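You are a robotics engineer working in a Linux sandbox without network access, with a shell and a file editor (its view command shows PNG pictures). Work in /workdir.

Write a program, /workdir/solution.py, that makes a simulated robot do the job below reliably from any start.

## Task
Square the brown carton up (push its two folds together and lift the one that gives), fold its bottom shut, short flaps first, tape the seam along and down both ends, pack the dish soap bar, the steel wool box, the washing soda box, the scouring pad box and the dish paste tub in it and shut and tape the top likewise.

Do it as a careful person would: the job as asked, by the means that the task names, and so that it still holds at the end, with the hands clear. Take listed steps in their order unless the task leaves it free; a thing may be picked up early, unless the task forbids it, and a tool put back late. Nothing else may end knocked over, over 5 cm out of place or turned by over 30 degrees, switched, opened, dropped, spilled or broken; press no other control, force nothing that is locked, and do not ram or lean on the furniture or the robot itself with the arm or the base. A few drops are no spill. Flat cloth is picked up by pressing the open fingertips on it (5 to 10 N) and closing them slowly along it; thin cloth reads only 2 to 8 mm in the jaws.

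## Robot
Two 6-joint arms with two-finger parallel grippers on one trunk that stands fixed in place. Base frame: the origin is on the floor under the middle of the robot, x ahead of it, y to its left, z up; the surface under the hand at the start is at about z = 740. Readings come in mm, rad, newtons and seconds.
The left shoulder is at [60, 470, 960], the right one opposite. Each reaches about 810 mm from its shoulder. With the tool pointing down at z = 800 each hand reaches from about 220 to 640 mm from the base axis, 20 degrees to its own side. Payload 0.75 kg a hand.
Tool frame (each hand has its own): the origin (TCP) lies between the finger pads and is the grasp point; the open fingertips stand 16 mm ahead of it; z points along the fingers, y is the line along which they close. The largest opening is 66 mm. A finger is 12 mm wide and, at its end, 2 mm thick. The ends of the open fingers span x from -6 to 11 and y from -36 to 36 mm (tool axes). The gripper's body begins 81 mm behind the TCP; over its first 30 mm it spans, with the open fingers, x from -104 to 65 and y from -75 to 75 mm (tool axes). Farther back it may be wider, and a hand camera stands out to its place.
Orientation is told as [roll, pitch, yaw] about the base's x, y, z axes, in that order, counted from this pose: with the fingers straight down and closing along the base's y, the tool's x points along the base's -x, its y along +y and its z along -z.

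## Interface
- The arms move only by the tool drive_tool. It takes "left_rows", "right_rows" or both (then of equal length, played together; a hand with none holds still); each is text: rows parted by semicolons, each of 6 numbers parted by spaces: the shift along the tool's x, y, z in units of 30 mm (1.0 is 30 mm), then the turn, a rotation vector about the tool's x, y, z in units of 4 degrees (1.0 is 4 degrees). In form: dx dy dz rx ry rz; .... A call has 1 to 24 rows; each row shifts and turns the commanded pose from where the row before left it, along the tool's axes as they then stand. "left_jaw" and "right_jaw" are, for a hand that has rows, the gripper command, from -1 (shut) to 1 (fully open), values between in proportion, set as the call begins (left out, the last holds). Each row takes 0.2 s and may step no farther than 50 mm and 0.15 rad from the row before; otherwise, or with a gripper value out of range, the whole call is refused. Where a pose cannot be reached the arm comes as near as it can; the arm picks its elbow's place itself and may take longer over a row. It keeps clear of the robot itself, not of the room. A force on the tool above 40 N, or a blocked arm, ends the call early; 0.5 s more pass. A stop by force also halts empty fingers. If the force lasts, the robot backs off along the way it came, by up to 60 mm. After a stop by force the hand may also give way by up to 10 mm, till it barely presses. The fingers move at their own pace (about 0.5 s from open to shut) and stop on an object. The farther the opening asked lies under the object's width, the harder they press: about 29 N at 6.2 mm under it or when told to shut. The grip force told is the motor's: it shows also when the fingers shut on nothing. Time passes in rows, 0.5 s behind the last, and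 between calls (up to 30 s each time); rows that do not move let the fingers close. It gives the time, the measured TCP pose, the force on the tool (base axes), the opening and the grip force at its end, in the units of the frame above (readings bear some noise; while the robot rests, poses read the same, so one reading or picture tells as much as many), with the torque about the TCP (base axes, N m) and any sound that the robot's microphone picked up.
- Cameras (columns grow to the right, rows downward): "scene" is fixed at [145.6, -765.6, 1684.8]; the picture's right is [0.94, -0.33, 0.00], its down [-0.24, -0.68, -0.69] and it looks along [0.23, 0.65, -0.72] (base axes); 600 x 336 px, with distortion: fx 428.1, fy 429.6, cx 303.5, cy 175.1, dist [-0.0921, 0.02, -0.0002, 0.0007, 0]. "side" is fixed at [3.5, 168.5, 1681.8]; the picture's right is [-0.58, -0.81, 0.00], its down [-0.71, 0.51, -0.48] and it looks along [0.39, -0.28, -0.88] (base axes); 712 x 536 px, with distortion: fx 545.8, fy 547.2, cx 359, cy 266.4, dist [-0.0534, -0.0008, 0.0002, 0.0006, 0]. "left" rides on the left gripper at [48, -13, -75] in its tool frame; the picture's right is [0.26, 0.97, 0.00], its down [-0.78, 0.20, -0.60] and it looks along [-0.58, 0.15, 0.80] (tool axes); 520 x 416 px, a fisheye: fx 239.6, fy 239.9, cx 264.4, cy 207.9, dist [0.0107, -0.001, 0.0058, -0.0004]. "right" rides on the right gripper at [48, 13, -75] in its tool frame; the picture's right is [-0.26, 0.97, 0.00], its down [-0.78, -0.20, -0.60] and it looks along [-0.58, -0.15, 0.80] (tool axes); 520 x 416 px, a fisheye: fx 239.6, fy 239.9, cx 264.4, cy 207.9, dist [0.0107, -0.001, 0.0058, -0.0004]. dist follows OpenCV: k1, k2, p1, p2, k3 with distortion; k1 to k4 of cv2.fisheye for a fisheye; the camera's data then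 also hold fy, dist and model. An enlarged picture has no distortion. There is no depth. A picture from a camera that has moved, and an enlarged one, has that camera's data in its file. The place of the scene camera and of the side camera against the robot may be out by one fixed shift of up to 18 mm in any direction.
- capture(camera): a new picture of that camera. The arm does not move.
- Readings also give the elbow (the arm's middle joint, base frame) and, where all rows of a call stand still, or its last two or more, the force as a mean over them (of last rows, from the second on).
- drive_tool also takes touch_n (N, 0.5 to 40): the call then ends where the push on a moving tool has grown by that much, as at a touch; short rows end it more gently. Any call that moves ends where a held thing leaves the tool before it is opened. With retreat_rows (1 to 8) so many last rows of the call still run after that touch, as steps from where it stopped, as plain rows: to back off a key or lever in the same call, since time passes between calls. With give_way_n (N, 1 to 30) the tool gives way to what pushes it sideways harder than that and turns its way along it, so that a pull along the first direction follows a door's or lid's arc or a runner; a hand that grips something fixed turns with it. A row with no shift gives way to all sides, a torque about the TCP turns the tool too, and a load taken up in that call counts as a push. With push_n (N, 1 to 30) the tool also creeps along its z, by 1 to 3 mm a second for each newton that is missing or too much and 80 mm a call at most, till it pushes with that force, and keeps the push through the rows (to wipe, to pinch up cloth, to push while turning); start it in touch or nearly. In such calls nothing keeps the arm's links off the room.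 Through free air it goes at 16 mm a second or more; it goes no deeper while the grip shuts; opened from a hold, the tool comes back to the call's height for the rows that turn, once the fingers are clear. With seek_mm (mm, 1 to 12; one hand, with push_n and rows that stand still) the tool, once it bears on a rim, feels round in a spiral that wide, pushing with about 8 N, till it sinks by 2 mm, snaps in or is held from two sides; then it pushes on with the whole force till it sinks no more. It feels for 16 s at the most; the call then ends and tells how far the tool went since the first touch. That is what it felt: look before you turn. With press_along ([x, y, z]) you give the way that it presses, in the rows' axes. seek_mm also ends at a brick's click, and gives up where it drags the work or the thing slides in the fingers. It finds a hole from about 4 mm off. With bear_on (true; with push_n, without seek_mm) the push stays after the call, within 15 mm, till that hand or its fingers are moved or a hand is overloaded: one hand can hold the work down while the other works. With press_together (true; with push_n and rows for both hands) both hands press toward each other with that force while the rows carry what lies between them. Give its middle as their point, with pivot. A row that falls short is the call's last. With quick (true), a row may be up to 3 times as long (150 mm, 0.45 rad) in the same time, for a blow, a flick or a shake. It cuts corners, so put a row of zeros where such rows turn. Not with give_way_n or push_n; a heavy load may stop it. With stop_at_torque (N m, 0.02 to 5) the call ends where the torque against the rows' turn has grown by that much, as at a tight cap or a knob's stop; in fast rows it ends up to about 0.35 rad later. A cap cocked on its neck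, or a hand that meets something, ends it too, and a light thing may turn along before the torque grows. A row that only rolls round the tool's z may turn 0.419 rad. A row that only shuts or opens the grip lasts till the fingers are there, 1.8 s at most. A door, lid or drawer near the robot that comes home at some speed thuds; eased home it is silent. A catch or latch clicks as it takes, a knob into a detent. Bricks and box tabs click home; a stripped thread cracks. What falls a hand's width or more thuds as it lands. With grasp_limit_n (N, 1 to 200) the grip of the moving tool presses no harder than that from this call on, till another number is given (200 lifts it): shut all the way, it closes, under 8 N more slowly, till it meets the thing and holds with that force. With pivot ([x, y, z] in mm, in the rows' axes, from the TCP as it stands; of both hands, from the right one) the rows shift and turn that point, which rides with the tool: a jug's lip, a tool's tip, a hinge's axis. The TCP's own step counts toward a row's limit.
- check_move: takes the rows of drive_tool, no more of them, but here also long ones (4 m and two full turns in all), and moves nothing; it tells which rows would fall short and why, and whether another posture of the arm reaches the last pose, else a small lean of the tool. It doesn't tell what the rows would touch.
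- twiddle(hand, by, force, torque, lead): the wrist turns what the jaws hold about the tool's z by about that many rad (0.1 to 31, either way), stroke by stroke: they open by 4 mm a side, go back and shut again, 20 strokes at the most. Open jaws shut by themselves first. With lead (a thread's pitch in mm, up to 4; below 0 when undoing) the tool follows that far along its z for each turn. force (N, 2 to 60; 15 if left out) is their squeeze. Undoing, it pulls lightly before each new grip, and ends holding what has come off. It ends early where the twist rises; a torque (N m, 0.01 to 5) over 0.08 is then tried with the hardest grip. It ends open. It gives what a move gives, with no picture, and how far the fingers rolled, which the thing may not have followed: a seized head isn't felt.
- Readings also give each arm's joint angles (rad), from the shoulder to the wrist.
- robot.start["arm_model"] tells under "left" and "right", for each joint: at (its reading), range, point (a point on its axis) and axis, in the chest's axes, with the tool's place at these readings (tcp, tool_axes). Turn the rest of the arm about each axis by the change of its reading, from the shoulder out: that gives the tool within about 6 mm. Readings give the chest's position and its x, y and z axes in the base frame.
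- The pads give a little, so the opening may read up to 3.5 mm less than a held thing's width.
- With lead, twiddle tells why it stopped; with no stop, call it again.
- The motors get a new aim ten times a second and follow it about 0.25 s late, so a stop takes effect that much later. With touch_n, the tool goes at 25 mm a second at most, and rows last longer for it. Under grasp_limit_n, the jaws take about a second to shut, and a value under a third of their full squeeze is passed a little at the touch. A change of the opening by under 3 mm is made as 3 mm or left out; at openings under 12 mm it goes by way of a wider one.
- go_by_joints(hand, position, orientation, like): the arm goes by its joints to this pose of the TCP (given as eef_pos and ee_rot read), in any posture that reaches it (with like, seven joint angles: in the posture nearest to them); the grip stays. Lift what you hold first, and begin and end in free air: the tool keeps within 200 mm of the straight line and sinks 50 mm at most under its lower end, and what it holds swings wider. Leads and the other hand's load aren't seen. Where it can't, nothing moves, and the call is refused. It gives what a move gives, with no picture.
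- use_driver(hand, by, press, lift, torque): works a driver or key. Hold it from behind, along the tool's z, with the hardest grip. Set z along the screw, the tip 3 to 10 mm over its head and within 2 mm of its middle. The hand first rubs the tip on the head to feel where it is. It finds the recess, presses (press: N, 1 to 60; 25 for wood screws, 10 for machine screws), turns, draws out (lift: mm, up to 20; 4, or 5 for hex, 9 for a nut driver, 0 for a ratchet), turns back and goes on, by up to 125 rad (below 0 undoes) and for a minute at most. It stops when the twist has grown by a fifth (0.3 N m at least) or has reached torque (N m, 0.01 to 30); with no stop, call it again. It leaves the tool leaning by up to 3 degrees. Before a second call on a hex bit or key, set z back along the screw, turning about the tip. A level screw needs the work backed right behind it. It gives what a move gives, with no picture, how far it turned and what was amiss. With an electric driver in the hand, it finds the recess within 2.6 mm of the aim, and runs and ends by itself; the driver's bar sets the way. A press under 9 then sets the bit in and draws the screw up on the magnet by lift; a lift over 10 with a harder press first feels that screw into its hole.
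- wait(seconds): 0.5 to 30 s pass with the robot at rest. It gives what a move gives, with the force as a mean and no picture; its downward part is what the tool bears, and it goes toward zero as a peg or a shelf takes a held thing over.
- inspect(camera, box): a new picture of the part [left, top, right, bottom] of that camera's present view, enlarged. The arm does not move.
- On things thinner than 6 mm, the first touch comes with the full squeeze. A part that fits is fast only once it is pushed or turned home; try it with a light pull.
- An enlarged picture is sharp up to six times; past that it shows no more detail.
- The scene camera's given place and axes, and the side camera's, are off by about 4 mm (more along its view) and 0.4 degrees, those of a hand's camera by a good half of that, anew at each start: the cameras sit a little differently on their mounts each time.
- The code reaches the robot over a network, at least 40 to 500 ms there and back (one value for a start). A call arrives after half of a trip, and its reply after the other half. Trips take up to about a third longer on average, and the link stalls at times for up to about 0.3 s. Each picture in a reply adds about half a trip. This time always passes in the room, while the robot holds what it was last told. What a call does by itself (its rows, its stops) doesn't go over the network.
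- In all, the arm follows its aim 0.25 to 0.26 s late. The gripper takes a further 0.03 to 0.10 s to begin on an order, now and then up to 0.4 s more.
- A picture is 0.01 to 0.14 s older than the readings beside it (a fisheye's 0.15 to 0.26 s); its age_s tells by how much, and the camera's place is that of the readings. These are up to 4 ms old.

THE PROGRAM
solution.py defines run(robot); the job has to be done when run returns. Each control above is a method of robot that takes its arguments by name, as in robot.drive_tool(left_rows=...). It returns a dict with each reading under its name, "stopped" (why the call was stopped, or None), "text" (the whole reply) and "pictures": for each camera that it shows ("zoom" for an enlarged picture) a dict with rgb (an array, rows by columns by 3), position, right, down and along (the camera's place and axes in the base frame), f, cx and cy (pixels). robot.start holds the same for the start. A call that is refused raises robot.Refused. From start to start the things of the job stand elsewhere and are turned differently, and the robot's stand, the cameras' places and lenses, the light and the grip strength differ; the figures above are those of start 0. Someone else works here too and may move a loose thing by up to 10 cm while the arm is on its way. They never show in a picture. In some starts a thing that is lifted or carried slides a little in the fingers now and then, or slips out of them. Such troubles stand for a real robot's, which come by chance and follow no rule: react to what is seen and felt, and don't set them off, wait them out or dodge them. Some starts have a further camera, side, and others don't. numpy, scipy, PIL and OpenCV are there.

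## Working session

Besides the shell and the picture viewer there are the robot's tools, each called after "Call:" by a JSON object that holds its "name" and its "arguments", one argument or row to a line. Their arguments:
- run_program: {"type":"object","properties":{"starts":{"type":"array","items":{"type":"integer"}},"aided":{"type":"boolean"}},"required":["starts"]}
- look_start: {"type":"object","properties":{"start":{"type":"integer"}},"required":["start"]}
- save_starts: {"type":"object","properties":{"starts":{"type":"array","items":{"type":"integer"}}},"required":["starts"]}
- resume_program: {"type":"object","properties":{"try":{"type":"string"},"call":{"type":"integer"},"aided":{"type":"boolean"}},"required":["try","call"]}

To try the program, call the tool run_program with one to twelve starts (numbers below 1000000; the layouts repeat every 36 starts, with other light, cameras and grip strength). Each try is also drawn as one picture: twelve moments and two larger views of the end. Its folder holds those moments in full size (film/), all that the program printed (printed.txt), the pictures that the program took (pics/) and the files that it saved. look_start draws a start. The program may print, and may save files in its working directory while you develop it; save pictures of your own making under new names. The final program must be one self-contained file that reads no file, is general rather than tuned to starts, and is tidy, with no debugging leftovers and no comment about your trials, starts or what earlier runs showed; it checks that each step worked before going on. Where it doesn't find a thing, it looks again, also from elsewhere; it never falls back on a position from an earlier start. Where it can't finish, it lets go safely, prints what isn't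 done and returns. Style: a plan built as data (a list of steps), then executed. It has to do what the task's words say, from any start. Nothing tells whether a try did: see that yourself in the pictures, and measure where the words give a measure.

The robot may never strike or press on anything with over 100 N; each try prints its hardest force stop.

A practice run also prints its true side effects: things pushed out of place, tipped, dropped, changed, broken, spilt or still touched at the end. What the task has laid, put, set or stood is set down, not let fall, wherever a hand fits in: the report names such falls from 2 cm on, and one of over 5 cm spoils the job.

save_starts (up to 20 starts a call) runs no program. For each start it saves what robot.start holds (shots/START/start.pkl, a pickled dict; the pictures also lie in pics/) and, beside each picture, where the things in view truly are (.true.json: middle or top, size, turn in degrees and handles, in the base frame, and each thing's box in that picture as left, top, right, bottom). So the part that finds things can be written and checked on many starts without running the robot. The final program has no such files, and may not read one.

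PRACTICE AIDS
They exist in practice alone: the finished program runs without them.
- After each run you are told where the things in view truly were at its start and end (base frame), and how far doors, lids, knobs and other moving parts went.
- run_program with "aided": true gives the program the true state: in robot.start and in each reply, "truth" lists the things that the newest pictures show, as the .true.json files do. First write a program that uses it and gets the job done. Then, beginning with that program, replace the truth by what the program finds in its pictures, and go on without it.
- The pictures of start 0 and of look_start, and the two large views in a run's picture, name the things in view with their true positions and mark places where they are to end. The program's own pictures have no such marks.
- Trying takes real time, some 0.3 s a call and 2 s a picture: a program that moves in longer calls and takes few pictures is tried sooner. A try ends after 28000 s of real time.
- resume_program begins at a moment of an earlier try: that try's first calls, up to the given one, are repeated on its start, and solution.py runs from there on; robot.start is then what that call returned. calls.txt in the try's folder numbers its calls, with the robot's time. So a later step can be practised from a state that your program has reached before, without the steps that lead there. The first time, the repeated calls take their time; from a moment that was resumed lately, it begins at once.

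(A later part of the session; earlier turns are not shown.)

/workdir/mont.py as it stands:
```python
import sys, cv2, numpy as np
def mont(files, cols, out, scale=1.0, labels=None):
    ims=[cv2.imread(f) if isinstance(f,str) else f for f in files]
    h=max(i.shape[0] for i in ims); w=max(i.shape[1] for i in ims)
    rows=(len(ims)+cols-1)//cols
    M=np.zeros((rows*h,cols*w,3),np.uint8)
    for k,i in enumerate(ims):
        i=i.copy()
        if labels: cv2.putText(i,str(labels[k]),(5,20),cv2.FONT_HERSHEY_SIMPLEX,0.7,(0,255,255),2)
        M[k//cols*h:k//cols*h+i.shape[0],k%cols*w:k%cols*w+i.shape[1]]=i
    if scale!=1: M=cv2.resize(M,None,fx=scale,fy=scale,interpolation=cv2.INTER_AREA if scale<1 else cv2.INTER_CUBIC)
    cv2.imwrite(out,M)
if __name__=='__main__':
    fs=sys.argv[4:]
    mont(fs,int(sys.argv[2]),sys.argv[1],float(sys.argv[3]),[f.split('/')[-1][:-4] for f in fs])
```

View /workdir/runs/080_start2401/film.png

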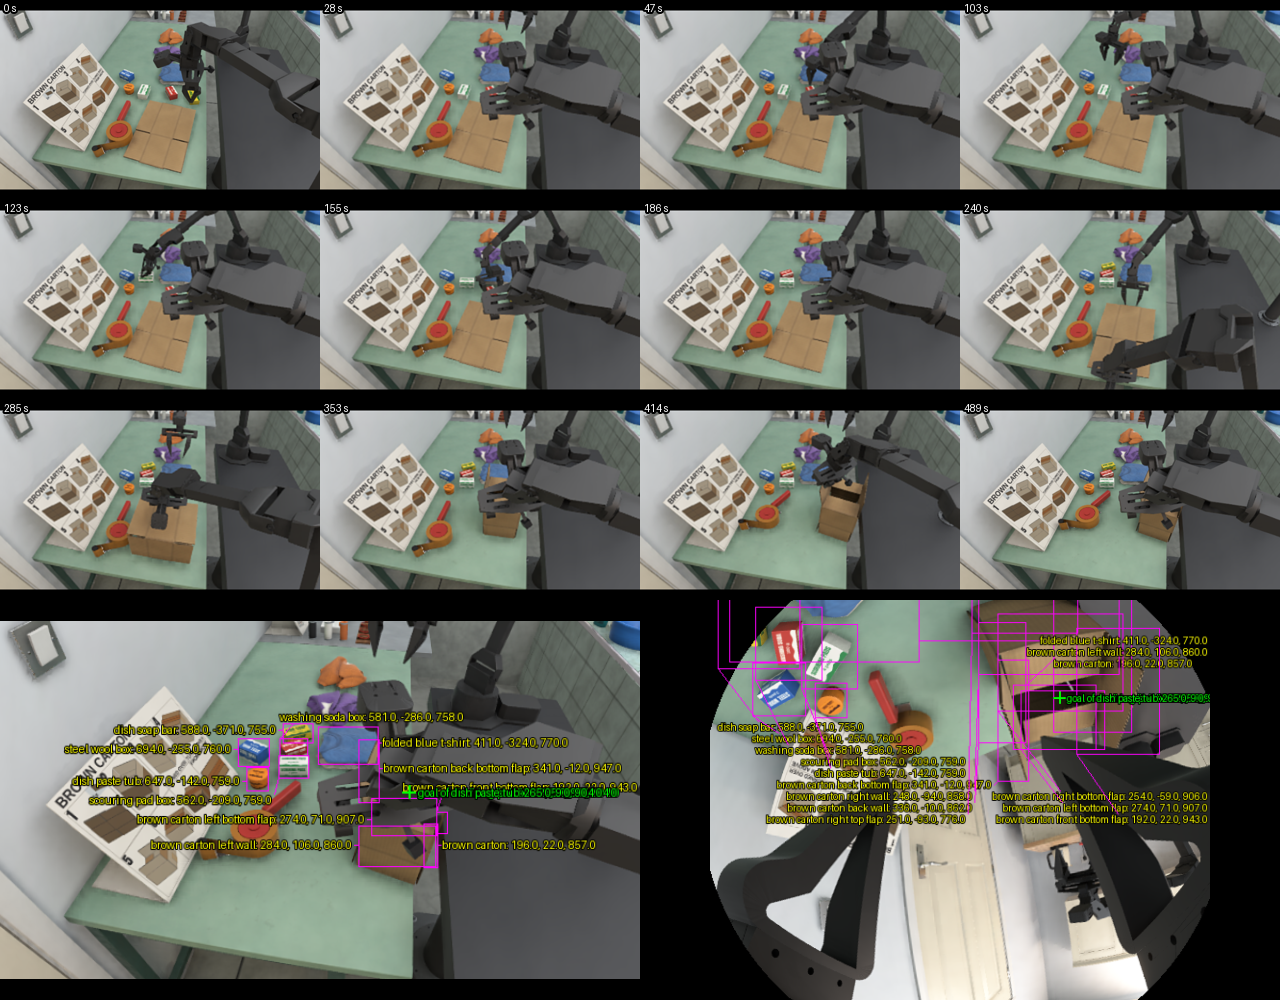

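```bash
cd /workdir && cp solution.py final_080.py && cp -r src src_080 && cat src/m_job.py && ls runs/080_start2401 runs/080_start2401/film && ls runs/080_start2401/pics | wc -l
```

```text
# ---------------------------------------------------------------- the carton
# The carton is a Spot headed along its seam, toward its left end; its across points to the near side.

PLUS_EDGE, MINUS_EDGE = vec(9, 0, 16), vec(-3, 0, 16)  # the two corners of a fingertip
EMPTY = 0.8                                            # fingers that read less hold nothing
HOLD_DOWN = 12                                         # N; a fingertip that presses much harder digs into the board


class Job:
    """What is known about the table as the work goes on."""

    def __init__(self, robot):
        self.rig = Rig(robot)
        self.eyes = Eyes(self.rig)
        self.box = self.hinge = self.gun = self.gun_home = None
        self.fold, self.flaps, self.taped, self.goods, self.packed = 0, UPRIGHT, False, {}, []
        self.unsettled = set()                         # goods that were gripped and not set down since
        self.gun_lifted = False                        # and not seen back in its place since
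        self.held = None                               # how the gun sits in the right hand
        self.put_down = None                           # how to be rid of what the right hand carries

    def flat_place(self):
        return Spot(vec(max(408, self.eyes.table_near + 110), self.eyes.table_left - 202), 90)

    def station(self, yaw, x=345):
        """Where the standing carton is worked on: well on the table, and as near the arms as that allows."""
        beyond = max(0, self.eyes.table_near + 70 - x)
        return Spot(vec(x + beyond, 10 - 0.3 * beyond), yaw)

    def taping_place(self):
        """Placed and turned so, the carton has its whole seam within reach of the gun."""
        beyond = max(0, self.eyes.table_near - 296)
        return Spot(vec(345 + beyond, 10 - 0.15 * beyond), 137 - 0.15 * beyond)

    def lane(self):
        """The carton's seam, headed the way the tape is laid; its across points to the far side."""
        return Spot(self.box.centre, self.box.yaw - 180)

    def see_box(self, guess, *variants, hands=HANDS):
        self.box, self.flaps = self.eyes.standing(guess, self.hinge, variants, hands)

    def see_box_again(self):
        """Find the carton in whatever state a step that failed has left it."""
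        if self.hinge:
            self.see_box(self.box, self.flaps, UPRIGHT, (0, 89, 0, 89), (0, 89, 50, 89), (50, 89, 50, 89), SHUT)
        elif self.box:
            self.box, self.fold = self.eyes.tube(self.box, (2, 20, 40, 65, 90))

    def bulk(self, goods):
        """The room taken by the carton, the gun and those goods on the table."""
        tall = (self.hinge or TABLE) + FLAP - TABLE
        box = [block((TABLE + tall / 2) * Z, vec(2 * HALF_LENGTH, 2 * HALF_WIDTH, tall))] if self.hinge else lying_carton(2)
        return (solids(box, self.box) + solids(gun_bulk(), self.gun)
                + [solid for good in goods for solid in solids(good.shape(), self.goods[good])])

    def note(self, tag, **where):
        pass


def survey(job):
    job.box, job.gun = job.eyes.survey()
    job.gun_home = job.gun


def slide_box(job, goal, top, newtons):
    """Slide the carton to the goal under a fingertip of each hand."""
    rig, start = job.rig, job.box

    def press(share, lift, force=0):
        def stage(side):
            here, ahead = (start.toward(goal, part).at(side * 88, 0, top + lift) for part in (share, share + 0.1))
            drag = 0.35 * capped(ahead - here, 1) * (share > 0)
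            out = start.toward(goal, 0.5).at(side * 88, 0, 0) - at_height(rig.arms[HANDS[side < 0]].shoulder, 0)
            near = np.interp(np.linalg.norm(out), [380, 500], [1, 0])
            return way(here, pointing(side * (35 * near - 50), 60 + 22 * near), force * (drag - Z))
        return stage

    rig.both(press(0, 120), press(0, 25), jaws={"left": 0, "right": 0})
    rig.both(press(0, 2), press(0, -2, newtons), step=10, hold=1)
    rig.both(*[press(share, -2, newtons) for share in np.linspace(0.1, 1, 6)], step=10, hold=2)
    short = {hand: at_height(capped(rig.lag(hand), 12), 0) for hand in HANDS}
    rig.move(*[[shifted(rig.aim(hand), -short[hand])] for hand in HANDS], step=5, hold=1)
    rig.both(press(1, 10), press(1, 60), step=20)


def line_up(job):
    """Bring the flat carton to where both hands can get at its folds."""
    goal = job.flat_place()
    job.box = job.eyes.flat_carton(job.box)
    for _ in range(4):
        if job.box.near(goal, 8, 3):
            return
        slide_box(job, goal, TABLE + 10, 8)
        job.box = job.eyes.flat_carton(goal)
    raise Trouble("the flat carton will not lie straight")


def leaning(flat, degrees):
    return tool_frame(flat.along * sin(degrees) - Z * cos(degrees), flat.across)


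def left_fold(angle):
    """The carton is made to slide to the right as it opens, to leave the left hand room."""
    return 171 - 64 * np.clip((angle - 15) / 70, 0, 1)


def at_folds(flat, angle, leans, newtons=0, gap=0, down=0):
    """Waypoints of both hands, a corner of the fingertips at either fold, with the short walls at that angle."""
    foot = flat.at(left_fold(angle), 0, TABLE + BOARD)
    corner = foot - (200 + 142 * cos(angle)) * flat.along + 142 * sin(angle) * Z
    bite, inward = np.interp(angle, [12, 45, 90], [1, 8, 5]) - gap, unit(foot - corner)
    left, right = np.interp(angle, [35, 75], [leans[0], 42]), np.interp(angle, [35, 90], [leans[1], 35])
    return (way(at_height(foot - bite * flat.along, TABLE + 12 * sin(left) - 2), leaning(flat, -left),
                -newtons * flat.along - (3 + newtons / 7) * Z, PLUS_EDGE),
            way(corner + bite * inward - down * Z, leaning(flat, right), newtons * inward, MINUS_EDGE))


def raise_walls(job, flat, leans, newtons):
    """Push the two folds together and lift the right one till the walls stand square."""
    rig, first = job.rig, job.fold if job.fold > 10 else -1

    def follow(angles, step):
        rig.move(*zip(*[at_folds(flat, angle, leans, np.interp(angle, [15, 45], [newtons, 2]), 0, np.interp(angle, [70, 88], [0, 18]))
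                        for angle in angles]), step=step)

    def span():
        return np.linalg.norm(rig.tip("left", PLUS_EDGE) - rig.tip("right", MINUS_EDGE))

    def diagonal(angle):
        return np.hypot(200 + 140 * cos(angle), 140 * sin(angle))

    outside, proof = at_folds(flat, first, leans, gap=10 if first < 0 else 20), max(33, first + 15)
    rig.move(*[[shifted(waypoint, 160 * Z), shifted(waypoint, 45 * Z)] for waypoint in outside], jaws={"left": 50, "right": 50})
    rig.settle(*HANDS)
    rig.move(*zip(outside), step=10, hold=1)
    try:
        rig.move(*zip(at_folds(flat, first, leans)), step=4)
        follow([first] * 2, 4)
        expected = min(span() - diagonal(first), 0) + diagonal(proof)
        job.note("squeezed")
        follow([*np.arange(first, 14, 0.6), *np.linspace(max(14, first), proof, 7)], 8)
        require(-9 < span() - expected < 6, "the fold did not give")
    except Trouble:
        job.note("no proof")
        rig.move(*zip(at_folds(flat, max(8, first), leans, gap=-4), at_folds(flat, max(8, first), leans, gap=14)), step=8)
        raise
    follow(np.linspace(proof, 88, 10), 8)
    rig.go("right", at_folds(flat, 90, leans, 0, 0, 30)[1], step=8)
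    require(rig.lag("right")[2] > 15, "the walls did not come up")


def bend_creases(rig, flat):
    """While the right hand holds the carton square, the left takes over and bends it past square, so that it stays."""
    def on_top(angle, down):
        return way(flat.at(-47 - 140 * cos(angle), 0, TABLE + 7 + 140 * sin(angle) - down), leaning(flat, -28), point=MINUS_EDGE)

    foot, corner = (*rig.aim("left")[:2], NO_PUSH), at_folds(flat, 94, (42, 35))[1]
    rig.go("left", shifted(foot, 40 * flat.along + 15 * Z), shifted(foot, 150 * flat.along + 100 * Z), step=15)
    rig.go("left", way(flat.at(240, 0, 960), leaning(flat, -28)), on_top(96, -60), on_top(96, -10))
    rig.go("left", on_top(96, 22), step=8)
    rig.go("right", shifted(corner, -12 * Z), shifted(corner, 25 * Z - 15 * flat.along), step=8)
    rig.go("right", shifted(corner, 110 * Z - 160 * flat.along))
    rig.go("left", *[on_top(*stage) for stage in ((100, 22), (110, 20), (116, 18), (124, 14), (132, 11), (138, 10))], step=6)
    rig.wait(12)
    rig.go("left", *[on_top(*stage) for stage in ((130, 4), (120, 2), (110, 0), (100, -4), (94, -10), (100, -30))], step=8)
    rig.go("left", on_top(120, -110))


def square_up(job):
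    rig = job.rig
    for leans, newtons in (((16, 30), 20), ((16, 34), 19), ((14, 27), 22), ((19, 32), 17), ((15, 30), 15)):
        if job.fold > 80:
            break
        if job.fold > 10:
            flat = Spot(job.box.at(101 + 70 * cos(job.fold) - left_fold(job.fold), 0, 0), job.box.yaw)
        else:
            line_up(job)
            flat = job.box
        try:
            raise_walls(job, flat, leans, newtons)
            job.note("up")
            bend_creases(rig, flat)
        except Trouble:
            rig.move(*[[way(rig.tip(hand) + 25 * side * flat.along + 70 * Z, rig.aim(hand)[1])] for hand, side in SIDES.items()], step=12)
            job.box, job.fold = job.eyes.tube(flat, (2, 20, 40, 65, 90))
        else:
            job.box, job.fold = job.eyes.tube(flat, (90, 65, 40, 2))
    require(job.fold > 80, "the walls do not stay square")


def stand_bottom_up(job):
    """Pinch the upper bottom flap of the lying tube, and swing it up till the tube stands."""
    rig, start, goal = job.rig, job.box, job.station(90)
    aside = np.clip(60 - start.centre[1], -40, 20)

    def pinching(share, lift=0, back=0):
        spot, rolled = start.toward(goal, share), 90 * share
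        swung = turn(spot.along, rolled)
        middle = spot.at(0, 0, TABLE + HALF_WIDTH * cos(rolled) + HALF_HEIGHT * sin(rolled) + lift)
        dip = 20 * (1 - share)
        R = swung @ tool_frame(heading(spot.yaw - 118) * cos(dip) - Z * sin(dip), Z)
        return way(middle + swung @ (aside * spot.along + 96 * spot.across + 71.75 * Z) - back * R[:, 2], R)

    rig.go("left", shifted(pinching(0, 0, 50), 110 * Z), pinching(0, 0, 45), jaw=36)
    rig.settle("left")
    rig.go("left", pinching(0), step=10)
    rig.settle("left")
    rig.grip("left", 0)
    job.note("pinched")
    rig.go("left", pinching(0, 18), *[pinching(share, 18) for share in np.linspace(0.1, 1, 10)], step=14, spin=5)
    rig.go("left", pinching(1, 4), pinching(1, -4), step=6, hold=1)
    rig.grip("left", 36)
    rig.go("left", pinching(1, 50, 15), step=15)
    job.box, job.flaps = job.eyes.standing(goal, ON_FLAPS, [UPRIGHT], HANDS)
    job.hinge = ON_FLAPS


def on_flap(hinge, out, R, angle, reach, bite=0, newtons=0):
    """A waypoint with the fingertips on the outside of a flap at that angle, that far from its hinge."""
    normal = out * cos(angle) + Z * sin(angle)
    return way(hinge + reach * (Z * cos(angle) - out * sin(angle)) + (3 - bite) * normal, R, -newtons * normal)


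def on_short_flap(job, side, angle, bite=0, newtons=0, reach=36, t=0):
    out, lean = side * job.box.along, np.interp(angle, [60, 120], [25, 10])
    return on_flap(job.box.at(side * 101.75, t, job.hinge - BOARD), out,
                   tool_frame(-Z * cos(lean) - out * sin(lean), job.box.along), angle, reach, bite, newtons)


def push_short_flaps_level(job, t=0):
    def pushing(angle, bite=0, newtons=0, reach=36):
        return lambda side: on_short_flap(job, side, angle, bite, newtons, reach, t)

    job.rig.both(pushing(0, -30, reach=110), pushing(0, -15), jaws={"left": 0, "right": 0})
    job.rig.settle(*HANDS)
    job.rig.both(pushing(0), pushing(15, 0, 3), *[pushing(angle, 0, 4) for angle in (30, 45, 60, 75, 90)], step=8, hold=1)


def fold_short_flaps(job):
    """Push both short flaps well past level, so that they spring back only to level."""
    def pushing(angle, bite=0, newtons=0):
        return lambda side: on_short_flap(job, side, angle, bite, newtons)

    push_short_flaps_level(job)
    job.rig.both(*[pushing(angle, 0, 4) for angle in (105, 120, 135)], pushing(140, 4, 10), step=8, hold=1)
    job.note("over")
    job.rig.wait(12)
    job.rig.both(*[pushing(angle, -4) for angle in (120, 100, 80)], pushing(70, -90), step=12)
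    job.see_box(job.box, (0, 89, 0, 89), UPRIGHT)
    require(min(job.flaps[1::2]) > 65, "a short flap still stands")


def fold_short_flaps_on_goods(job):
    """Only the left flap has room to go past level; the right one is held down till the near long flap traps it.

    The finger wipes down that long flap toward its hinge, so that it bends the crease and does not shove the carton.
    """
    rig, box = job.rig, job.box

    def near_flap(angle, bite=0, newtons=0, reach=54):
        return on_flap(box.at(60, 71.75, job.hinge), box.across, pointing(box.yaw - 180, 55), angle, reach, bite, newtons)

    push_short_flaps_level(job, -25)
    rig.go("right", on_short_flap(job, -1, 102, 1, 14, t=-25), step=8, hold=1)
    rig.go("left", *[on_short_flap(job, 1, angle, 0, 4, t=-25) for angle in (105, 120, 135)],
           on_short_flap(job, 1, 142, 3, 8, t=-25), step=8, hold=1)
    job.note("over")
    rig.wait(12)
    rig.go("left", *[on_short_flap(job, 1, angle, -4, t=-25) for angle in (120, 100, 80)],
           on_short_flap(job, 1, 70, -100, t=-25), step=12)
    rig.go("left", near_flap(0, -30, reach=115), near_flap(0, -18, reach=64))
    rig.settle("left")
    job.note("behind")
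    wiping = [near_flap(angle, 0, 6, np.interp(angle, [0, 45], [64, 48])) for angle in (15, 30, 45, 60, 75, 88)]
    rig.go("left", near_flap(0, reach=64), *wiping, step=8, hold=1)
    job.note("trapped")
    rig.wait(6)
    rig.move([near_flap(60, -8), near_flap(45, -80)],
             [on_short_flap(job, -1, 80, -4, t=-25), on_short_flap(job, -1, 70, -100, t=-25)], step=15)
    job.see_box(box, (0, 88, 50, 88), (0, 88, 0, 88), UPRIGHT)
    require(min(job.flaps[1::2]) > 65 and job.flaps[2] > 30, "the short flaps are not trapped")


def take_far_flap(job, goal):
    """The left hand pinches the far long flap and takes the carton to the goal by it."""
    rig, start = job.rig, job.box

    def pinching(share, z):
        spot = start.toward(goal, share)
        return way(spot.at(s, -71.75, job.hinge + z), tool_frame(-0.45 * spot.along - Z, -spot.across))

    for s in (30, 45, 60, 75):
        if rig.arms["left"].reaches(pinching(0, 40), 575):
            break
    rig.go("left", pinching(0, 95), jaw=36)
    rig.settle("left")
    rig.go("left", pinching(0, 40), step=15)
    rig.settle("left")
    rig.grip("left", 0)
    rig.go("left", *[pinching(share, 41) for share in np.linspace(0.1, 1, 10)], step=14, hold=1)
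    rig.settle("left")
    job.box = goal
    job.note("turned")
    require(rig.opening("left") > EMPTY, "the far flap is not in the fingers")


def let_flap_go(job):
    p, R, _ = job.rig.aim("left")
    job.rig.go("left", (p, R, NO_PUSH), jaw=36, hold=2)
    job.rig.shift("left", -65 * R[:, 2])


def bring_box(job, goal):
    for _ in range(3):
        if job.box.near(goal, 14, 6):
            return
        take_far_flap(job, goal)
        let_flap_go(job)
        job.see_box(goal, job.flaps)
    raise Trouble("the carton does not come to its place")


def on_lid(job, s, t, lift, newtons=0):
    lane = job.lane()
    return way(lane.at(s, t, job.hinge + lift), on_edge(lane.yaw - 72, 45, -1), -newtons * Z)


def hold_lid(job, slant):
    """The left hand, holding both long flaps down, swivels on its fingertip."""
    job.rig.go("left", way(job.rig.aimed_tip("left"), on_edge(job.lane().yaw - slant, 45, -1), -HOLD_DOWN * Z), spin=4, hold=1)


def lid_is_held(job):
    return (abs(job.lane().local(job.rig.tip("left")) - vec(55, -9, job.hinge)) < (30, 18, 11)).all()


def fold_long_flaps(job):
    """Turn the carton for taping and fold its long flaps. The left hand ends up holding both down."""
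    rig, goal, places = job.rig, job.taping_place(), {"left": -6, "right": -30}

    def pushing(hand, angle, bite=0, newtons=0, reach=54):
        lane, side = job.lane(), SIDES[hand]
        R = on_lid(job, 0, 0, 0)[1] if hand == "left" else pointing(lane.yaw + 90, 45)
        return on_flap(lane.at(places[hand], side * 71.75, job.hinge), side * lane.across, R, angle, reach, bite, newtons)

    def fold(start, *hands):
        rig.move(**{hand: [pushing(hand, 0, -35, reach=110), pushing(hand, start, -15)] for hand in hands}, jaws=dict.fromkeys(hands, 0))
        rig.settle(*hands)
        rig.move(**{hand: [pushing(hand, start), *[pushing(hand, angle, 0, 7) for angle in np.arange(start + 12, 80, 13)],
                           pushing(hand, 90, 0, HOLD_DOWN + 2)] for hand in hands}, step=7, hold=1)
        job.note(hands[0] + " folded")
        require(all(abs(rig.lag(hand)[2]) < 10 for hand in hands), "a long flap does not lie flat under the finger")

    if job.taped:
        slide_shut_box(job, goal)
        rig.go("left", on_lid(job, 55, -9, 90), on_lid(job, 55, -9, 20), jaw=0)
        rig.settle("left")
        return rig.go("left", on_lid(job, 55, -9, 2), on_lid(job, 55, -9, 2, HOLD_DOWN), step=8, hold=1)
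    far, _, near, _ = job.flaps
    if far < 25:
        take_far_flap(job, goal)
        rig.go("left", way(rig.aimed_tip("left") - 3 * Z, rig.aim("left")[1], -10 * Z), hold=1)
        fold(max(0, near - 10), "right")
        job.box = Spot(job.box.centre + job.box.across * (rig.lag("left") @ job.box.across), job.box.yaw)
        let_flap_go(job)
        job.see_box(job.box, (0, 90, 90, 90), hands=["left"])
        fold(0, "left")
    else:
        fold(min(far, near, 70) - 15, *HANDS)
    rig.go("left", on_lid(job, 0, 17, 8), on_lid(job, 45, 12, 9), on_lid(job, 55, -9, 9), on_lid(job, 55, -9, 2, HOLD_DOWN), step=8, hold=1)
    if not job.box.near(goal, 28, 7):
        job.box = goal
        rig.move([on_lid(job, 55, -9, 2, HOLD_DOWN)], [pushing("right", 90, 0, HOLD_DOWN)], step=5, spin=2, hold=1)
    rig.go("right", pushing("right", 90, -14), pushing("right", 60, -90), step=15)
    hold_lid(job, 45)
    job.note("held")
    job.see_box(job.box, SHUT, (50, 89, 50, 89), hands=["right"])
    require(min(job.flaps[::2]) > 72 and lid_is_held(job), "the long flaps are not held down")


def slide_shut_box(job, goal):
    for _ in range(4):
        if job.box.near(goal, 15, 5):
            return
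        slide_box(job, goal, job.hinge + BOARD, 7)
        job.see_box(goal, SHUT)
    raise Trouble("the carton does not come to its place")


def turn_over(job):
    """Squeeze the end walls between the fingertips, lift the carton and roll it half a turn."""
    rig, goal = job.rig, job.station(90, 370)
    slide_shut_box(job, goal)
    start = job.box

    def squeezing(share, lift, gap=-2, newtons=10):
        spot = start.toward(goal, share)

        def stage(side):
            R = on_edge(spot.yaw, 30)
            if side > 0:
                R = pointing(spot.yaw - 180, 0) @ about_z(np.radians(90 + 180 * share))
            return way(spot.at(side * (HALF_LENGTH + gap), 0, 828 + lift), R, -side * newtons * spot.along)
        return stage

    def carry(*stages, **options):
        rig.both(*stages, **options)
        job.note("carried")
        require((rig.tip("left") - rig.tip("right")) @ start.along > 2 * HALF_LENGTH - 20, "the carton is not between the hands")

    rig.both(squeezing(0, 130, 40, 0), squeezing(0, 0, 15, 0), jaws={"left": 50, "right": 0})
    rig.settle(*HANDS)
    carry(squeezing(0, 0, 2, 0), squeezing(0, 0), step=5, hold=1)
    carry(squeezing(0, 40), step=10)
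    carry(*[squeezing(share, 40) for share in np.linspace(0.1, 1, 10)], hold=3)
    rig.both(squeezing(1, 8), squeezing(1, -2), step=6, hold=1)
    job.hinge, job.box, job.flaps, job.taped = ON_BOTTOM, goal, UPRIGHT, False
    rig.both(squeezing(1, 0, 10, 0), squeezing(1, 20, 40, 0), squeezing(1, 150, 60, 0), step=20)
    job.see_box(goal, UPRIGHT)
runs/080_start2401:
calls.txt
film
film.png
pics
printed.txt
solution.py

runs/080_start2401/film:
00_0s.png
01_28s.png
02_47s.png
03_103s.png
04_123s.png
05_155s.png
06_186s.png
07_240s.png
08_285s.png
09_353s.png
10_414s.png
11_489s.png
116
```

```bash
cd /workdir && grep -n "" runs/080_start2401/calls.txt | sed -n 140,230p | cut -c1-150; ls runs/080_start2401/pics | tail -50 | tr '\n' ' '
```

```text
140:140 291.3 s capture
141:141 291.5 s capture
142:142 300.0 s drive_tool
143:143 301.0 s drive_tool
144:144 302.1 s drive_tool
145:145 303.7 s drive_tool
146:146 305.1 s drive_tool
147:147 308.4 s drive_tool
148:148 311.4 s drive_tool
149:149 313.2 s drive_tool
150:150 315.1 s drive_tool
151:151 316.7 s drive_tool
152:152 319.3 s drive_tool
153:153 319.4 s capture
154:154 319.8 s capture
155:155 324.3 s drive_tool
156:156 325.3 s drive_tool
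157:157 326.5 s drive_tool
158:158 327.5 s drive_tool
159:159 331.2 s drive_tool
160:160 333.7 s drive_tool
161:161 346.3 s wait
162:162 349.9 s drive_tool
163:163 353.0 s drive_tool
164:164 353.1 s capture
165:165 353.2 s capture
166:166 356.3 s drive_tool
167:167 356.4 s capture
168:168 359.7 s drive_tool
169:169 360.7 s drive_tool
170:170 361.7 s drive_tool
171:171 362.8 s drive_tool
172:172 364.2 s drive_tool
173:173 368.4 s drive_tool
174:174 370.7 s drive_tool
175:175 372.9 s drive_tool
176:176 373.0 s capture
177:177 376.1 s drive_tool
178:178 377.1 s drive_tool
179:179 378.5 s drive_tool
180:180 379.6 s drive_tool
181:181 380.6 s drive_tool
182:182 382.1 s drive_tool
183:183 386.1 s drive_tool
184:184 388.4 s drive_tool
185:185 390.8 s drive_tool
186:186 392.6 s drive_tool
187:187 392.7 s capture
188:188 395.0 s drive_tool
189:189 397.4 s drive_tool
190:190 398.4 s drive_tool
191:191 399.4 s drive_tool
192:192 400.5 s drive_tool
193:193 401.9 s drive_tool
194:194 402.9 s drive_tool
195:195 403.9 s drive_tool
196:196 404.9 s drive_tool
197:197 406.4 s drive_tool
198:198 409.2 s drive_tool
199:199 410.2 s drive_tool
200:200 411.2 s drive_tool
201:201 412.3 s drive_tool
202:202 413.9 s drive_tool
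203:203 415.9 s drive_tool
204:204 416.0 s capture
205:205 416.2 s capture
206:206 430.3 s drive_tool
207:207 430.4 s capture
208:208 432.9 s drive_tool
209:209 433.0 s capture
210:210 434.9 s drive_tool
211:211 436.8 s drive_tool
212:212 436.9 s capture
213:213 439.4 s drive_tool
214:214 439.5 s capture
215:215 441.2 s drive_tool
216:216 464.3 s capture
217:217 464.6 s capture
218:218 477.9 s drive_tool
219:219 478.0 s capture
220:220 480.6 s drive_tool
221:221 480.7 s capture
222:222 482.6 s drive_tool
223:223 484.4 s drive_tool
224:224 484.6 s capture
225:225 487.1 s drive_tool
226:226 487.2 s capture
227:227 488.9 s drive_tool
130_left.json 130_left.png 131_right.json 131_right.png 139_left.json 139_left.png 140_right.json 140_right.png 168_left.json 168_left.png 169_right.json 169_right.png 183_left.json 183_left.png 184_right.json 184_right.png 196_left.json 196_left.png 197_right.json 197_right.png 199_right.json 199_right.png 209_right.json 209_right.png 221_right.json 221_right.png 239_left.json 239_left.png 240_right.json 240_right.png 242_left.json 242_left.png 244_left.json 244_left.png 248_right.json 248_right.png 250_right.json 250_right.png 252_left.json 252_left.png 254_right.json 254_right.png 256_left.json 256_left.png 258_left.json 258_left.png 261_right.json 261_right.png 263_right.json 263_right.png 
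```

```bash
cd /workdir && cat src/g_eyes.py | sed -n 1,150p; python3 mont.py v/a.png 3 1.0 runs/080_start2401/film/09_353s.png runs/080_start2401/film/10_414s.png runs/080_start2401/film/11_489s.png
```

```text
# ---------------------------------------------------------------- eyes
# A stance is where a camera looks from: azimuth off the arm's own line, dip, distance and roll.

ALL_ROUND = ((-38, 58, 360), (-10, 62, 340, 75), (0, 68, 380), (38, 58, 360), (0, 62, 340, -75), (0, 55, 240))
OVERVIEWS = (((0, 70, 300), (-40, 55, 280)), ((30, 60, 280), (-15, 50, 250)))
CLOSE_UP = ((-25, 58, 220), (-50, 50, 260), (10, 60, 260))
WORK_AREA, GUN_AREA, GOODS_AREA = vec(420, 40, 745), vec(660, 40, 770), vec(500, -200, 760)
FALL_AREA = vec(560, -120, 790)                        # under the way that the gun is carried


class Eyes:
    """Finds things with the cameras on the hands."""

    def __init__(self, rig):
        self.rig = rig
        self.tints = {hand: [] for hand in HANDS}
        self.table_near = self.table_left = self.bare = None

    def picture(self, hand):
        view = View(self.rig.arms[hand], self.rig.angles(hand), self.rig.call("capture", camera=hand)["pictures"][hand])
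        tint, brightness = view.table_colour() or (None, 180)
        if tint is not None:
            self.tints[hand].append(tint)
        view.balance(np.median(self.tints[hand] or [TABLE_TINT], axis=0), brightness)
        return view

    def look(self, hand, target, stances, above=860):
        """Pictures of the target from as near the stances as the arm allows, the fingers above that height."""
        arm, views = self.rig.arms[hand], []
        for azimuth, dip, distance, *roll in stances:
            for dipped in sorted(range(30, 80, 3), key=lambda other: abs(other - dip)):
                waypoint = looking(hand, target, bearing(target - arm.shoulder) + SIDES[hand] * azimuth, dipped,
                                   max(distance, (above + 100 - target[2]) / sin(dipped)), *roll)
                if arm.reaches(waypoint, 560):
                    self.rig.go(hand, waypoint, jaw=66, step=40, spin=8, hold=2)
                    views.append(self.picture(hand))
                    break
        return views

    def from_aside(self, hands):
        self.rig.park(*hands)
        return [self.picture(hand) for hand in hands]

    def survey(self):
        """Look at the flat carton and the gun from many sides, to learn how the arms truly stand. Gives both."""
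        arms = self.rig.arms
        for target in (WORK_AREA, WORK_AREA + 40 * X, WORK_AREA + 50 * Y):
            views = self.from_aside(HANDS)
            for hand in HANDS:
                views += self.look(hand, target, ALL_ROUND) + self.look(hand, GUN_AREA, ((25, 45, 250), (0, 50, 330)))
                self.rig.park(hand)
            flat = search(views[2:6:2], lying_carton(2), "card", vec(*target[:2], 90), 180, range(-45, 46, 9), 20)[0]
            (flat,), _ = calibrate(views, arms, [(lying_carton(2), "card", flat)], rough=True)
            gun = search(views, lying_gun(), "red", vec(*GUN_AREA[:2], 90), 220, (-20, -10, 0, 10, 20), 10)[0]
            poses, agreeing = calibrate(views, arms, [(lying_carton(2), "card", flat), (lying_gun(), "red", gun)], rough=False)
            if agreeing > 0.65:
                bare = bare_table(views)
                self.table_near, self.table_left = MAP[bare.sum(1) > 25, 0, 0].min(), MAP[0, bare.sum(0) > 50, 1].max()
                self.note("survey", views, flat, gun, poses, agreeing, self.table_near, self.table_left)
                return [Spot(pose[:2], pose[2]) for pose in poses]
        raise Trouble("the flat carton and the tape gun were not found")

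    def fit(self, views, model, colours, guess, spreads, span, turns):
        """Fit a model, whose first three values are its pose, to the views. Gives how well it fits (0 to 1), and the values."""
        pose, step = guess[:3], max(7, span / 7)
        for reach, angles in ((span, turns), (1.5 * step, turns / 3)):
            pose = search(views, model(*guess[3:]), colours, pose, reach, np.linspace(-angles, angles, 7), step)[0]
            step = 5
        values, share, count = refine(views, lambda values: placed(model(*values[3:]), values[:3]), colours,
                                      np.r_[pose, guess[3:]], np.r_[20, 20, 10, spreads])
        self.note("fit", views, values, share, count)
        return share * (count > 40), values

    def find(self, name, views, hands, above, model, colours, guess, variants=((),), spreads=()):
        """Find a thing near the guess in the views; failing that farther off, and then from elsewhere."""
        for stances in ((), ((20, 55, 330), (-25, 62, 340))):
            for hand in hands if stances else ():
                views = views[:len(views) * (hand != hands[0])] + self.look(hand, guess.at(0, 0, 790), stances, above)
                self.rig.park(hand)
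            for span, turns in ((35, 9), (130, 30)):
                best = 0, None
                for variant in variants:
                    if best[0] < 0.85:
                        fit = self.fit(views, model, colours, vec(*guess.centre[:2], guess.yaw, *variant), spreads, span, turns)
                        best = max(best, fit, key=lambda pair: pair[0])
                if best[0] > 0.65:
                    return Spot(best[1][:2], best[1][2]), best[1][3:]
        raise Trouble(f"the {name} was not found")

    def flat_carton(self, guess):
        return self.find("flat carton", self.from_aside(HANDS), HANDS, 860, lambda: lying_carton(2), "card", guess)[0]

    def tube(self, guess, folds):
        """The lying carton, and the angle between its walls, which is expected near one of the folds."""
        spot, (fold,) = self.find("lying carton", self.from_aside(HANDS), HANDS, 950, lying_carton, "card", guess,
                                  [[fold] for fold in folds], [15])
        return spot, fold

    def standing(self, guess, hinge, variants, hands):
        """The standing carton, and the angles of its upper flaps, which are expected near one of the variants."""
        spot, angles = self.find("standing carton", self.from_aside(hands), hands, hinge + 115,
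                                 lambda *angles: standing_carton(hinge, angles[:4], *angles[4:]), "card", guess,
                                 [(*flaps, 90, 0, 0) for flaps in variants], (10, 10, 10, 10, 3, 5, 5))
        return spot, angles[:4]

    def tape_gaps(self, views, box, hinge):
        """How many places on the seam and the ends show no tape, which is more orange or shinier than the card beside it."""
        faces = [(side * box.along, [box.at(side * HALF_LENGTH, 0, hinge - down) for down in (10, 29, 48)]) for side in (1, -1)]
        faces.append((Z, [box.at(s, 0, hinge + BOARD) for s in range(-90, 91, 20)]))
        gaps = 0
        for normal, points in faces:
            rows = np.array(points)[:, None] + np.outer(np.r_[-9:10:3, -50:-37:4, 38:51:4], box.across)
            looks = np.ma.masked_invalid([view.shades_at(rows) @ vec(1, -1, 1) for view in views])
            looks[[unit(view.eye - points[1]) @ normal < 0.3 for view in views]] = np.ma.masked
            contrast = (looks[..., :7].mean(2) - looks[..., 7:].mean(2)).max(0).filled(0)
            gaps += (contrast < 0.1).sum()
            self.note("tape", views, contrast)
        return gaps

    def gun(self, guess, hand, above):
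        views = self.look(hand, guess.at(-50, 0, 775), ((-10, 55, 300),), above)
        return self.find("tape gun", views, [hand], above, lying_gun, "red", guess)[0]

    def fallen_gun(self, above):
        """Where the gun has come to rest after a fall, and its height, pitch and roll."""
        views = self.from_aside(HANDS)
        for target in (FALL_AREA + 30 * Y, FALL_AREA - 200 * Y):
            views += self.look("right", target, ((0, 55, 380), (30, 55, 330)), above)
            fits = []
            for fall in FALLS:
                pose = search(views, tilted_gun(*fall), "red", vec(*FALL_AREA[:2], 65), 260, range(-60, 61, 12), 12)[0]
                pose = search(views, tilted_gun(*fall), "red", pose, 20, range(-8, 9, 4), 5)[0]
                fits.append(refine(views, lambda values: placed(tilted_gun(*values[3:]), values[:3]), "red",
                                   np.r_[pose, fall], vec(20, 20, 10, 5, 6, 8)))
                self.note("fallen", views, *fits[-1])
            values, share, count = max(fits, key=lambda fit: fit[1] * fit[2])
            if share > 0.63 and count > 140 and 5 < values[2] < 125:
                return Spot(values[:2], values[2]), *values[3:]
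        raise Trouble("the fallen tape gun was not found lying so that it can be taken")

    def held_gun(self, origin, axes):
        """How the gun sits in the right hand, from a guess: a point of the gun is at origin + axes @ point."""
        views = [self.picture(hand) for hand in HANDS]
        p, R = self.rig.pose("right")

        def seated(values):
            spin = rot_exp(values[:3])
            return TIP + spin @ (origin - TIP) + values[3:], spin @ axes
```

```bash
cd /workdir && P=runs/080_start2401/pics; python3 mont.py v/a.png 3 0.85 $P/183_left.png $P/184_right.png $P/196_left.png $P/197_right.png $P/239_left.png $P/240_right.png; python3 mont.py v/b.png 3 1.0 runs/080_start2401/film/09_353s.png runs/080_start2401/film/10_414s.png runs/080_start2401/film/11_489s.png; head -c 600 runs/080_start2401/calls.txt; cat devtail.py | head -120
```

```text
1 3.9 s drive_tool
2 4.0 s capture
3 4.2 s capture
4 6.4 s drive_tool
5 6.5 s capture
6 9.2 s drive_tool
7 9.3 s capture
8 12.9 s drive_tool
9 13.0 s capture
10 15.1 s drive_tool
11 15.2 s capture
12 17.7 s drive_tool
13 17.9 s capture
14 21.0 s drive_tool
15 21.1 s capture
16 23.4 s drive_tool
17 23.5 s capture
18 25.5 s drive_tool
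19 25.5 s capture
20 28.3 s drive_tool
21 30.3 s drive_tool
22 30.4 s capture
23 34.1 s drive_tool
24 34.2 s capture
25 37.2 s drive_tool
26 37.3 s capture
27 39.4 s drive_tool
28 39.5 s capture
29 43.5 s drive_tool
30 43.6 s capture
31 46.7 s drive_tool
32 47.0 s 

# ================================================================ DEV TAIL
import pickle, json, glob, traceback
np.set_printoptions(precision=1, suppress=True, linewidth=200)
import sys
import builtins
def print(*a, loud=False, **k):
    with open('log.txt', 'a') as f: builtins.print(*a, file=f, **k)
    if loud: builtins.print(*a, **k)
CAL20 = {'left': np.radians([-.9, .5, -.5, 2.2, -.3, -3.4]), 'right': np.radians([.3, .1, 0, -.5, -.3, .2])}
_call = Rig.call
def call(s, name, **k):
    try:
        r = _call(s, name, **k)
    except s.robot.Refused as e:
        print('  REFUSED', name, e); raise
    s.n = getattr(s, 'n', 0) + 1
    if r.get('truth'): s.truth = r['truth']; TRUTHS.append((s.n, r['truth']))
    ex = [l for l in r['text'].split('\n') if not l.startswith(('t:', 'left_', 'right_', 'chest', 'left joints', 'right joints', 'truth', 'stops so far')) and 'of its own' not in l and l != 'taken' and l.strip()]
    if ex: print(f'  [{s.n}]', ' | '.join(ex)[:400])
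    return r
Rig.call = call
_play = Rig.play
def play(s, rows, jaws, options):
    for h, rs in rows.items():
        a = s.arms[h]; Q = np.array([a.aim_q] + [r[1] for r in rs]); far = max(a.stretch(*r[0][:2]) for r in rs); room = min(a.room(q) for q in Q[1:]); m = abs(Q[1:, 4]).min(); dq = abs(np.diff(Q, axis=0)).max()
        near = min(np.hypot(*(r[0][0] - a.hand * r[0][1][:, 2] - a.shoulder)[:2]) for r in rs)
        if near < 200 or far > 585 or room < 0.03 or m < 0.15 or dq > 0.45: print(f'  IKWARN #{getattr(s,"n",0)+1} {h} near {near:.0f} far {far:.0f} room {room:.2f} q4 {m:.2f} dq {dq:.2f}', np.round(min(Q[1:], key=a.room), 2).tolist())
    return _play(s, rows, jaws, options)
Rig.play = play
def _proj(c, P):
    Q = (np.asarray(P, float) - c['position']) @ np.c_[c['right'], c['down'], c['along']]; x, y = Q[..., 0] / Q[..., 2], Q[..., 1] / Q[..., 2]; k = 1 + c['dist'][0] * (x * x + y * y)
    return np.stack([c['f'] * x * k + c['cx'], c['f'] * y * k + c['cy']], -1)
def zoomat(rig, cam, P, size, name=None):
    cam = cam if cam in rig.cams else 'scene'
    c = rig.cams[cam]; uv = _proj(c, np.array([P]))[0]; d = (np.array(P) - c['position']) @ c['along']; H, W = c['rgb'].shape[:2]
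    w = min(W, max(size * c['f'] / d, W / 6)); h = w * H / W; x = np.clip(uv[0] - w / 2, 0, W - w); y = np.clip(uv[1] - h / 2, 0, H - h)
    r = rig.call('inspect', camera=cam, box=[int(v) for v in (x, y, x + w, y + h)]); cv2.imwrite(f'{rig.n:03d}_{name or cam}.png', r['pictures']['zoom']['rgb'][:, :, ::-1])
    return {t['name'].replace('brown carton ', ''): t for t in r.get('truth') or []}
def angles_of(T):
    nm = lambda n: ''.join({'left': 'L', 'right': 'R', 'front': 'F', 'back': 'K', 'top': 't', 'bottom': 'b', 'wall': 'w', 'flap': ''}.get(w, '?') for w in n.split())
    return ' '.join(f"{nm(n)}={t['now']:.0f}" for n, t in sorted(T.items(), key=lambda x: x[0].split()[-2:][0] * ('flap' in x[0]) + x[0]) if 'now' in t and (abs(t['now']) > 2.5) and not ('wall' in n and (n != 'left wall' or 86 < t['now'] < 92)))
def true_box(T):
    c = lambda n: np.array(T[n]['centre']) if n in T else None
    F, K, L, R = c('brown carton'), c('back wall'), c('left wall'), c('right wall')
    if L is not None and R is not None: mid = (L + R) / 2
    elif F is not None and K is not None: mid = (F + K) / 2
    else: return None
    yaw = T['brown carton']['yaw'] if 'brown carton' in T else bearing(L - R)
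    return mid, (yaw - 45) % 180 + 45
def goods_of(T, b):
    out = []
    for g in GOODS:
        if g.name in T and b:
            t = T[g.name]; l = Spot(b[0], b[1]).local(np.array(t['centre']))
            if abs(l[0]) < 130 and abs(l[1]) < 100: out.append(f"{g.name.split()[1]}{np.int32(l.round())} y{wrap(t['yaw'] - b[1] - 90, 180):.0f} t{t.get('tilt')}")
    return out
def note(job, tag, size=560, at=None, cam=None):
    rig = job.rig
    if not job.box or not NOTES or getattr(job, 'step', 99) < NOTEFROM: return
    T = zoomat(rig, cam or DEVCAM, job.box.at(0, 0, 850) if at is None else at, size, 'n_' + tag.replace(' ', '_')); b = true_box(T); tl = T.get('brown carton', {}).get('tilt')
    print(f'#{rig.n} {tag}:', *[f"{h[0]}{rig.tip(h)} d{rig.pose(h)[0]-rig.aim(h)[0]} F{rig.force(h).round()} w{rig.opening(h):.0f}" for h in HANDS if np.linalg.norm(rig.aim(h)[0] - PARKED[h][0]) > 1], angles_of(T), *([f'box{b[0]} {b[1]:.0f}' + (f' tilt{tl}' if tl not in (90, None) else '')] if b else []), *(goods_of(T, b) if 13 < getattr(job, 'step', 0) < 23 else []))
    if job.held and tag.startswith('roll '):
        lane = job.lane(); L = lambda v: np.array([v @ lane.along, v @ lane.across, v[2]]); p, R = rig.pose('right'); o, A = job.held; u = R @ A[:, 0]
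        print(f'      rigid{lane.local(p+R@(o+A@ROLLER))-job.hinge*Z} lean {np.degrees(np.arctan2(-u@lane.along,-u[2])):.0f} F{L(rig.force("right"))} M{L(np.array(rig.now["right_moment"]))*100} w{rig.opening("right")*10:.0f}')
    return T
Job.note = note
Rig.note = lambda s, *f: print('   rig', s.n, *f)
def eyenote(s, tag, views, *facts):
    print(f'   eyes #{s.rig.n} {tag}:', *[np.round(f, 2).tolist() for f in facts])
    if SAVE:
        for v in views:
            if not hasattr(v, 'saved'): v.saved = len(VIEWS); VIEWS.append(dict(hand=v.arm.name, angles=v.angles, pic=v.lens, table=v.table, errors=v.arm.errors))
        FINDS.append((tag, s.rig.n, [v.saved for v in views], facts)); pickle.dump(dict(views=VIEWS, finds=FINDS, truth=TRUTHS, start=s.rig.begin), open('seen.pkl', 'wb'))
Eyes.note = eyenote
VIEWS, FINDS, TRUTHS, SAVE = [], [], [], True
def dump(job, index):
    rig = job.rig
    pickle.dump(dict(index=index, job={k: v for k, v in job.__dict__.items() if k not in ('rig', 'eyes', 'put_down')}, rig={k: v for k, v in rig.__dict__.items() if k not in ('robot',)},
                     eyes={k: v for k, v in job.eyes.__dict__.items() if k != 'rig'}), open(f'state_{rig.n}.pkl', 'wb'))
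class _U(pickle.Unpickler):
    def find_class(s, m, n): return globals()[n] if n in globals() and isinstance(globals()[n], type) and not m.startswith('numpy') else super().find_class(m, n)
import types
_m = types.ModuleType('devsol'); sys.modules['devsol'] = _m
for _n, _c in list(globals().items()):
    if isinstance(_c, type) and _c.__module__ == Rig.__module__ and _c is not Rig: _c.__module__ = 'devsol'; setattr(_m, _n, _c)
def run(robot):
    first = 0
    if RESUME:
        st = _U(open(RESUME, 'rb')).load(); first = st['index']
        job = Job.__new__(Job); job.rig = Rig.__new__(Rig); job.eyes = Eyes.__new__(Eyes)
        job.__dict__.update(st['job']); job.rig.__dict__.update(st['rig']); job.eyes.__dict__.update(st['eyes']); job.rig.robot = robot; job.put_down = None; job.packed = [g for g in GOODS if g.name in [k.name for k in job.packed]]; job.eyes.rig = job.rig
        job.goods = {next(g for g in GOODS if g.name == k.name): v for k, v in job.goods.items()}
        job.__dict__.setdefault('taped', st["index"] in (10, 11, 12, 25, 26, 27))
        if 'left_eef_pos' in robot.start: job.rig.now = robot.start
    else:
        job = Job(robot); job.rig.n = 0; job.rig.cams = dict(robot.start['pictures']); job.rig.begin = {k: v for k, v in robot.start.items() if k != 'pictures'}
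    if FIRST is not None: first = FIRST
    if EXTRA: return exec(open(EXTRA).read(), dict(globals(), job=job, rig=job.rig))
    def wrapped(index, step):
        def action(job, *arguments):
            job.step = index
            try:
                step.action(job, *arguments)
            except Trouble as e:
                print('TROUBLE in', index, step.label, ':', e, f'call {job.rig.n} t={job.rig.now["t"]:.0f}'); job.note('trouble'); raise
            except Exception:
                print('TROUBLE', traceback.format_exc(), loud=True); raise
            dump(job, index + 1); print(f'== {index} {step.label} done at call {job.rig.n} t={job.rig.now["t"]:.0f}')
        return Step(step.label, action, *step.arguments, back=min(step.back, index - first), needed=step.needed)
    undone = carry_out(job, [wrapped(i, step) for i, step in enumerate(PLAN) if first <= i <= UNTIL])
    print('undone:', [step.label for step in undone][:3], loud=True)
```

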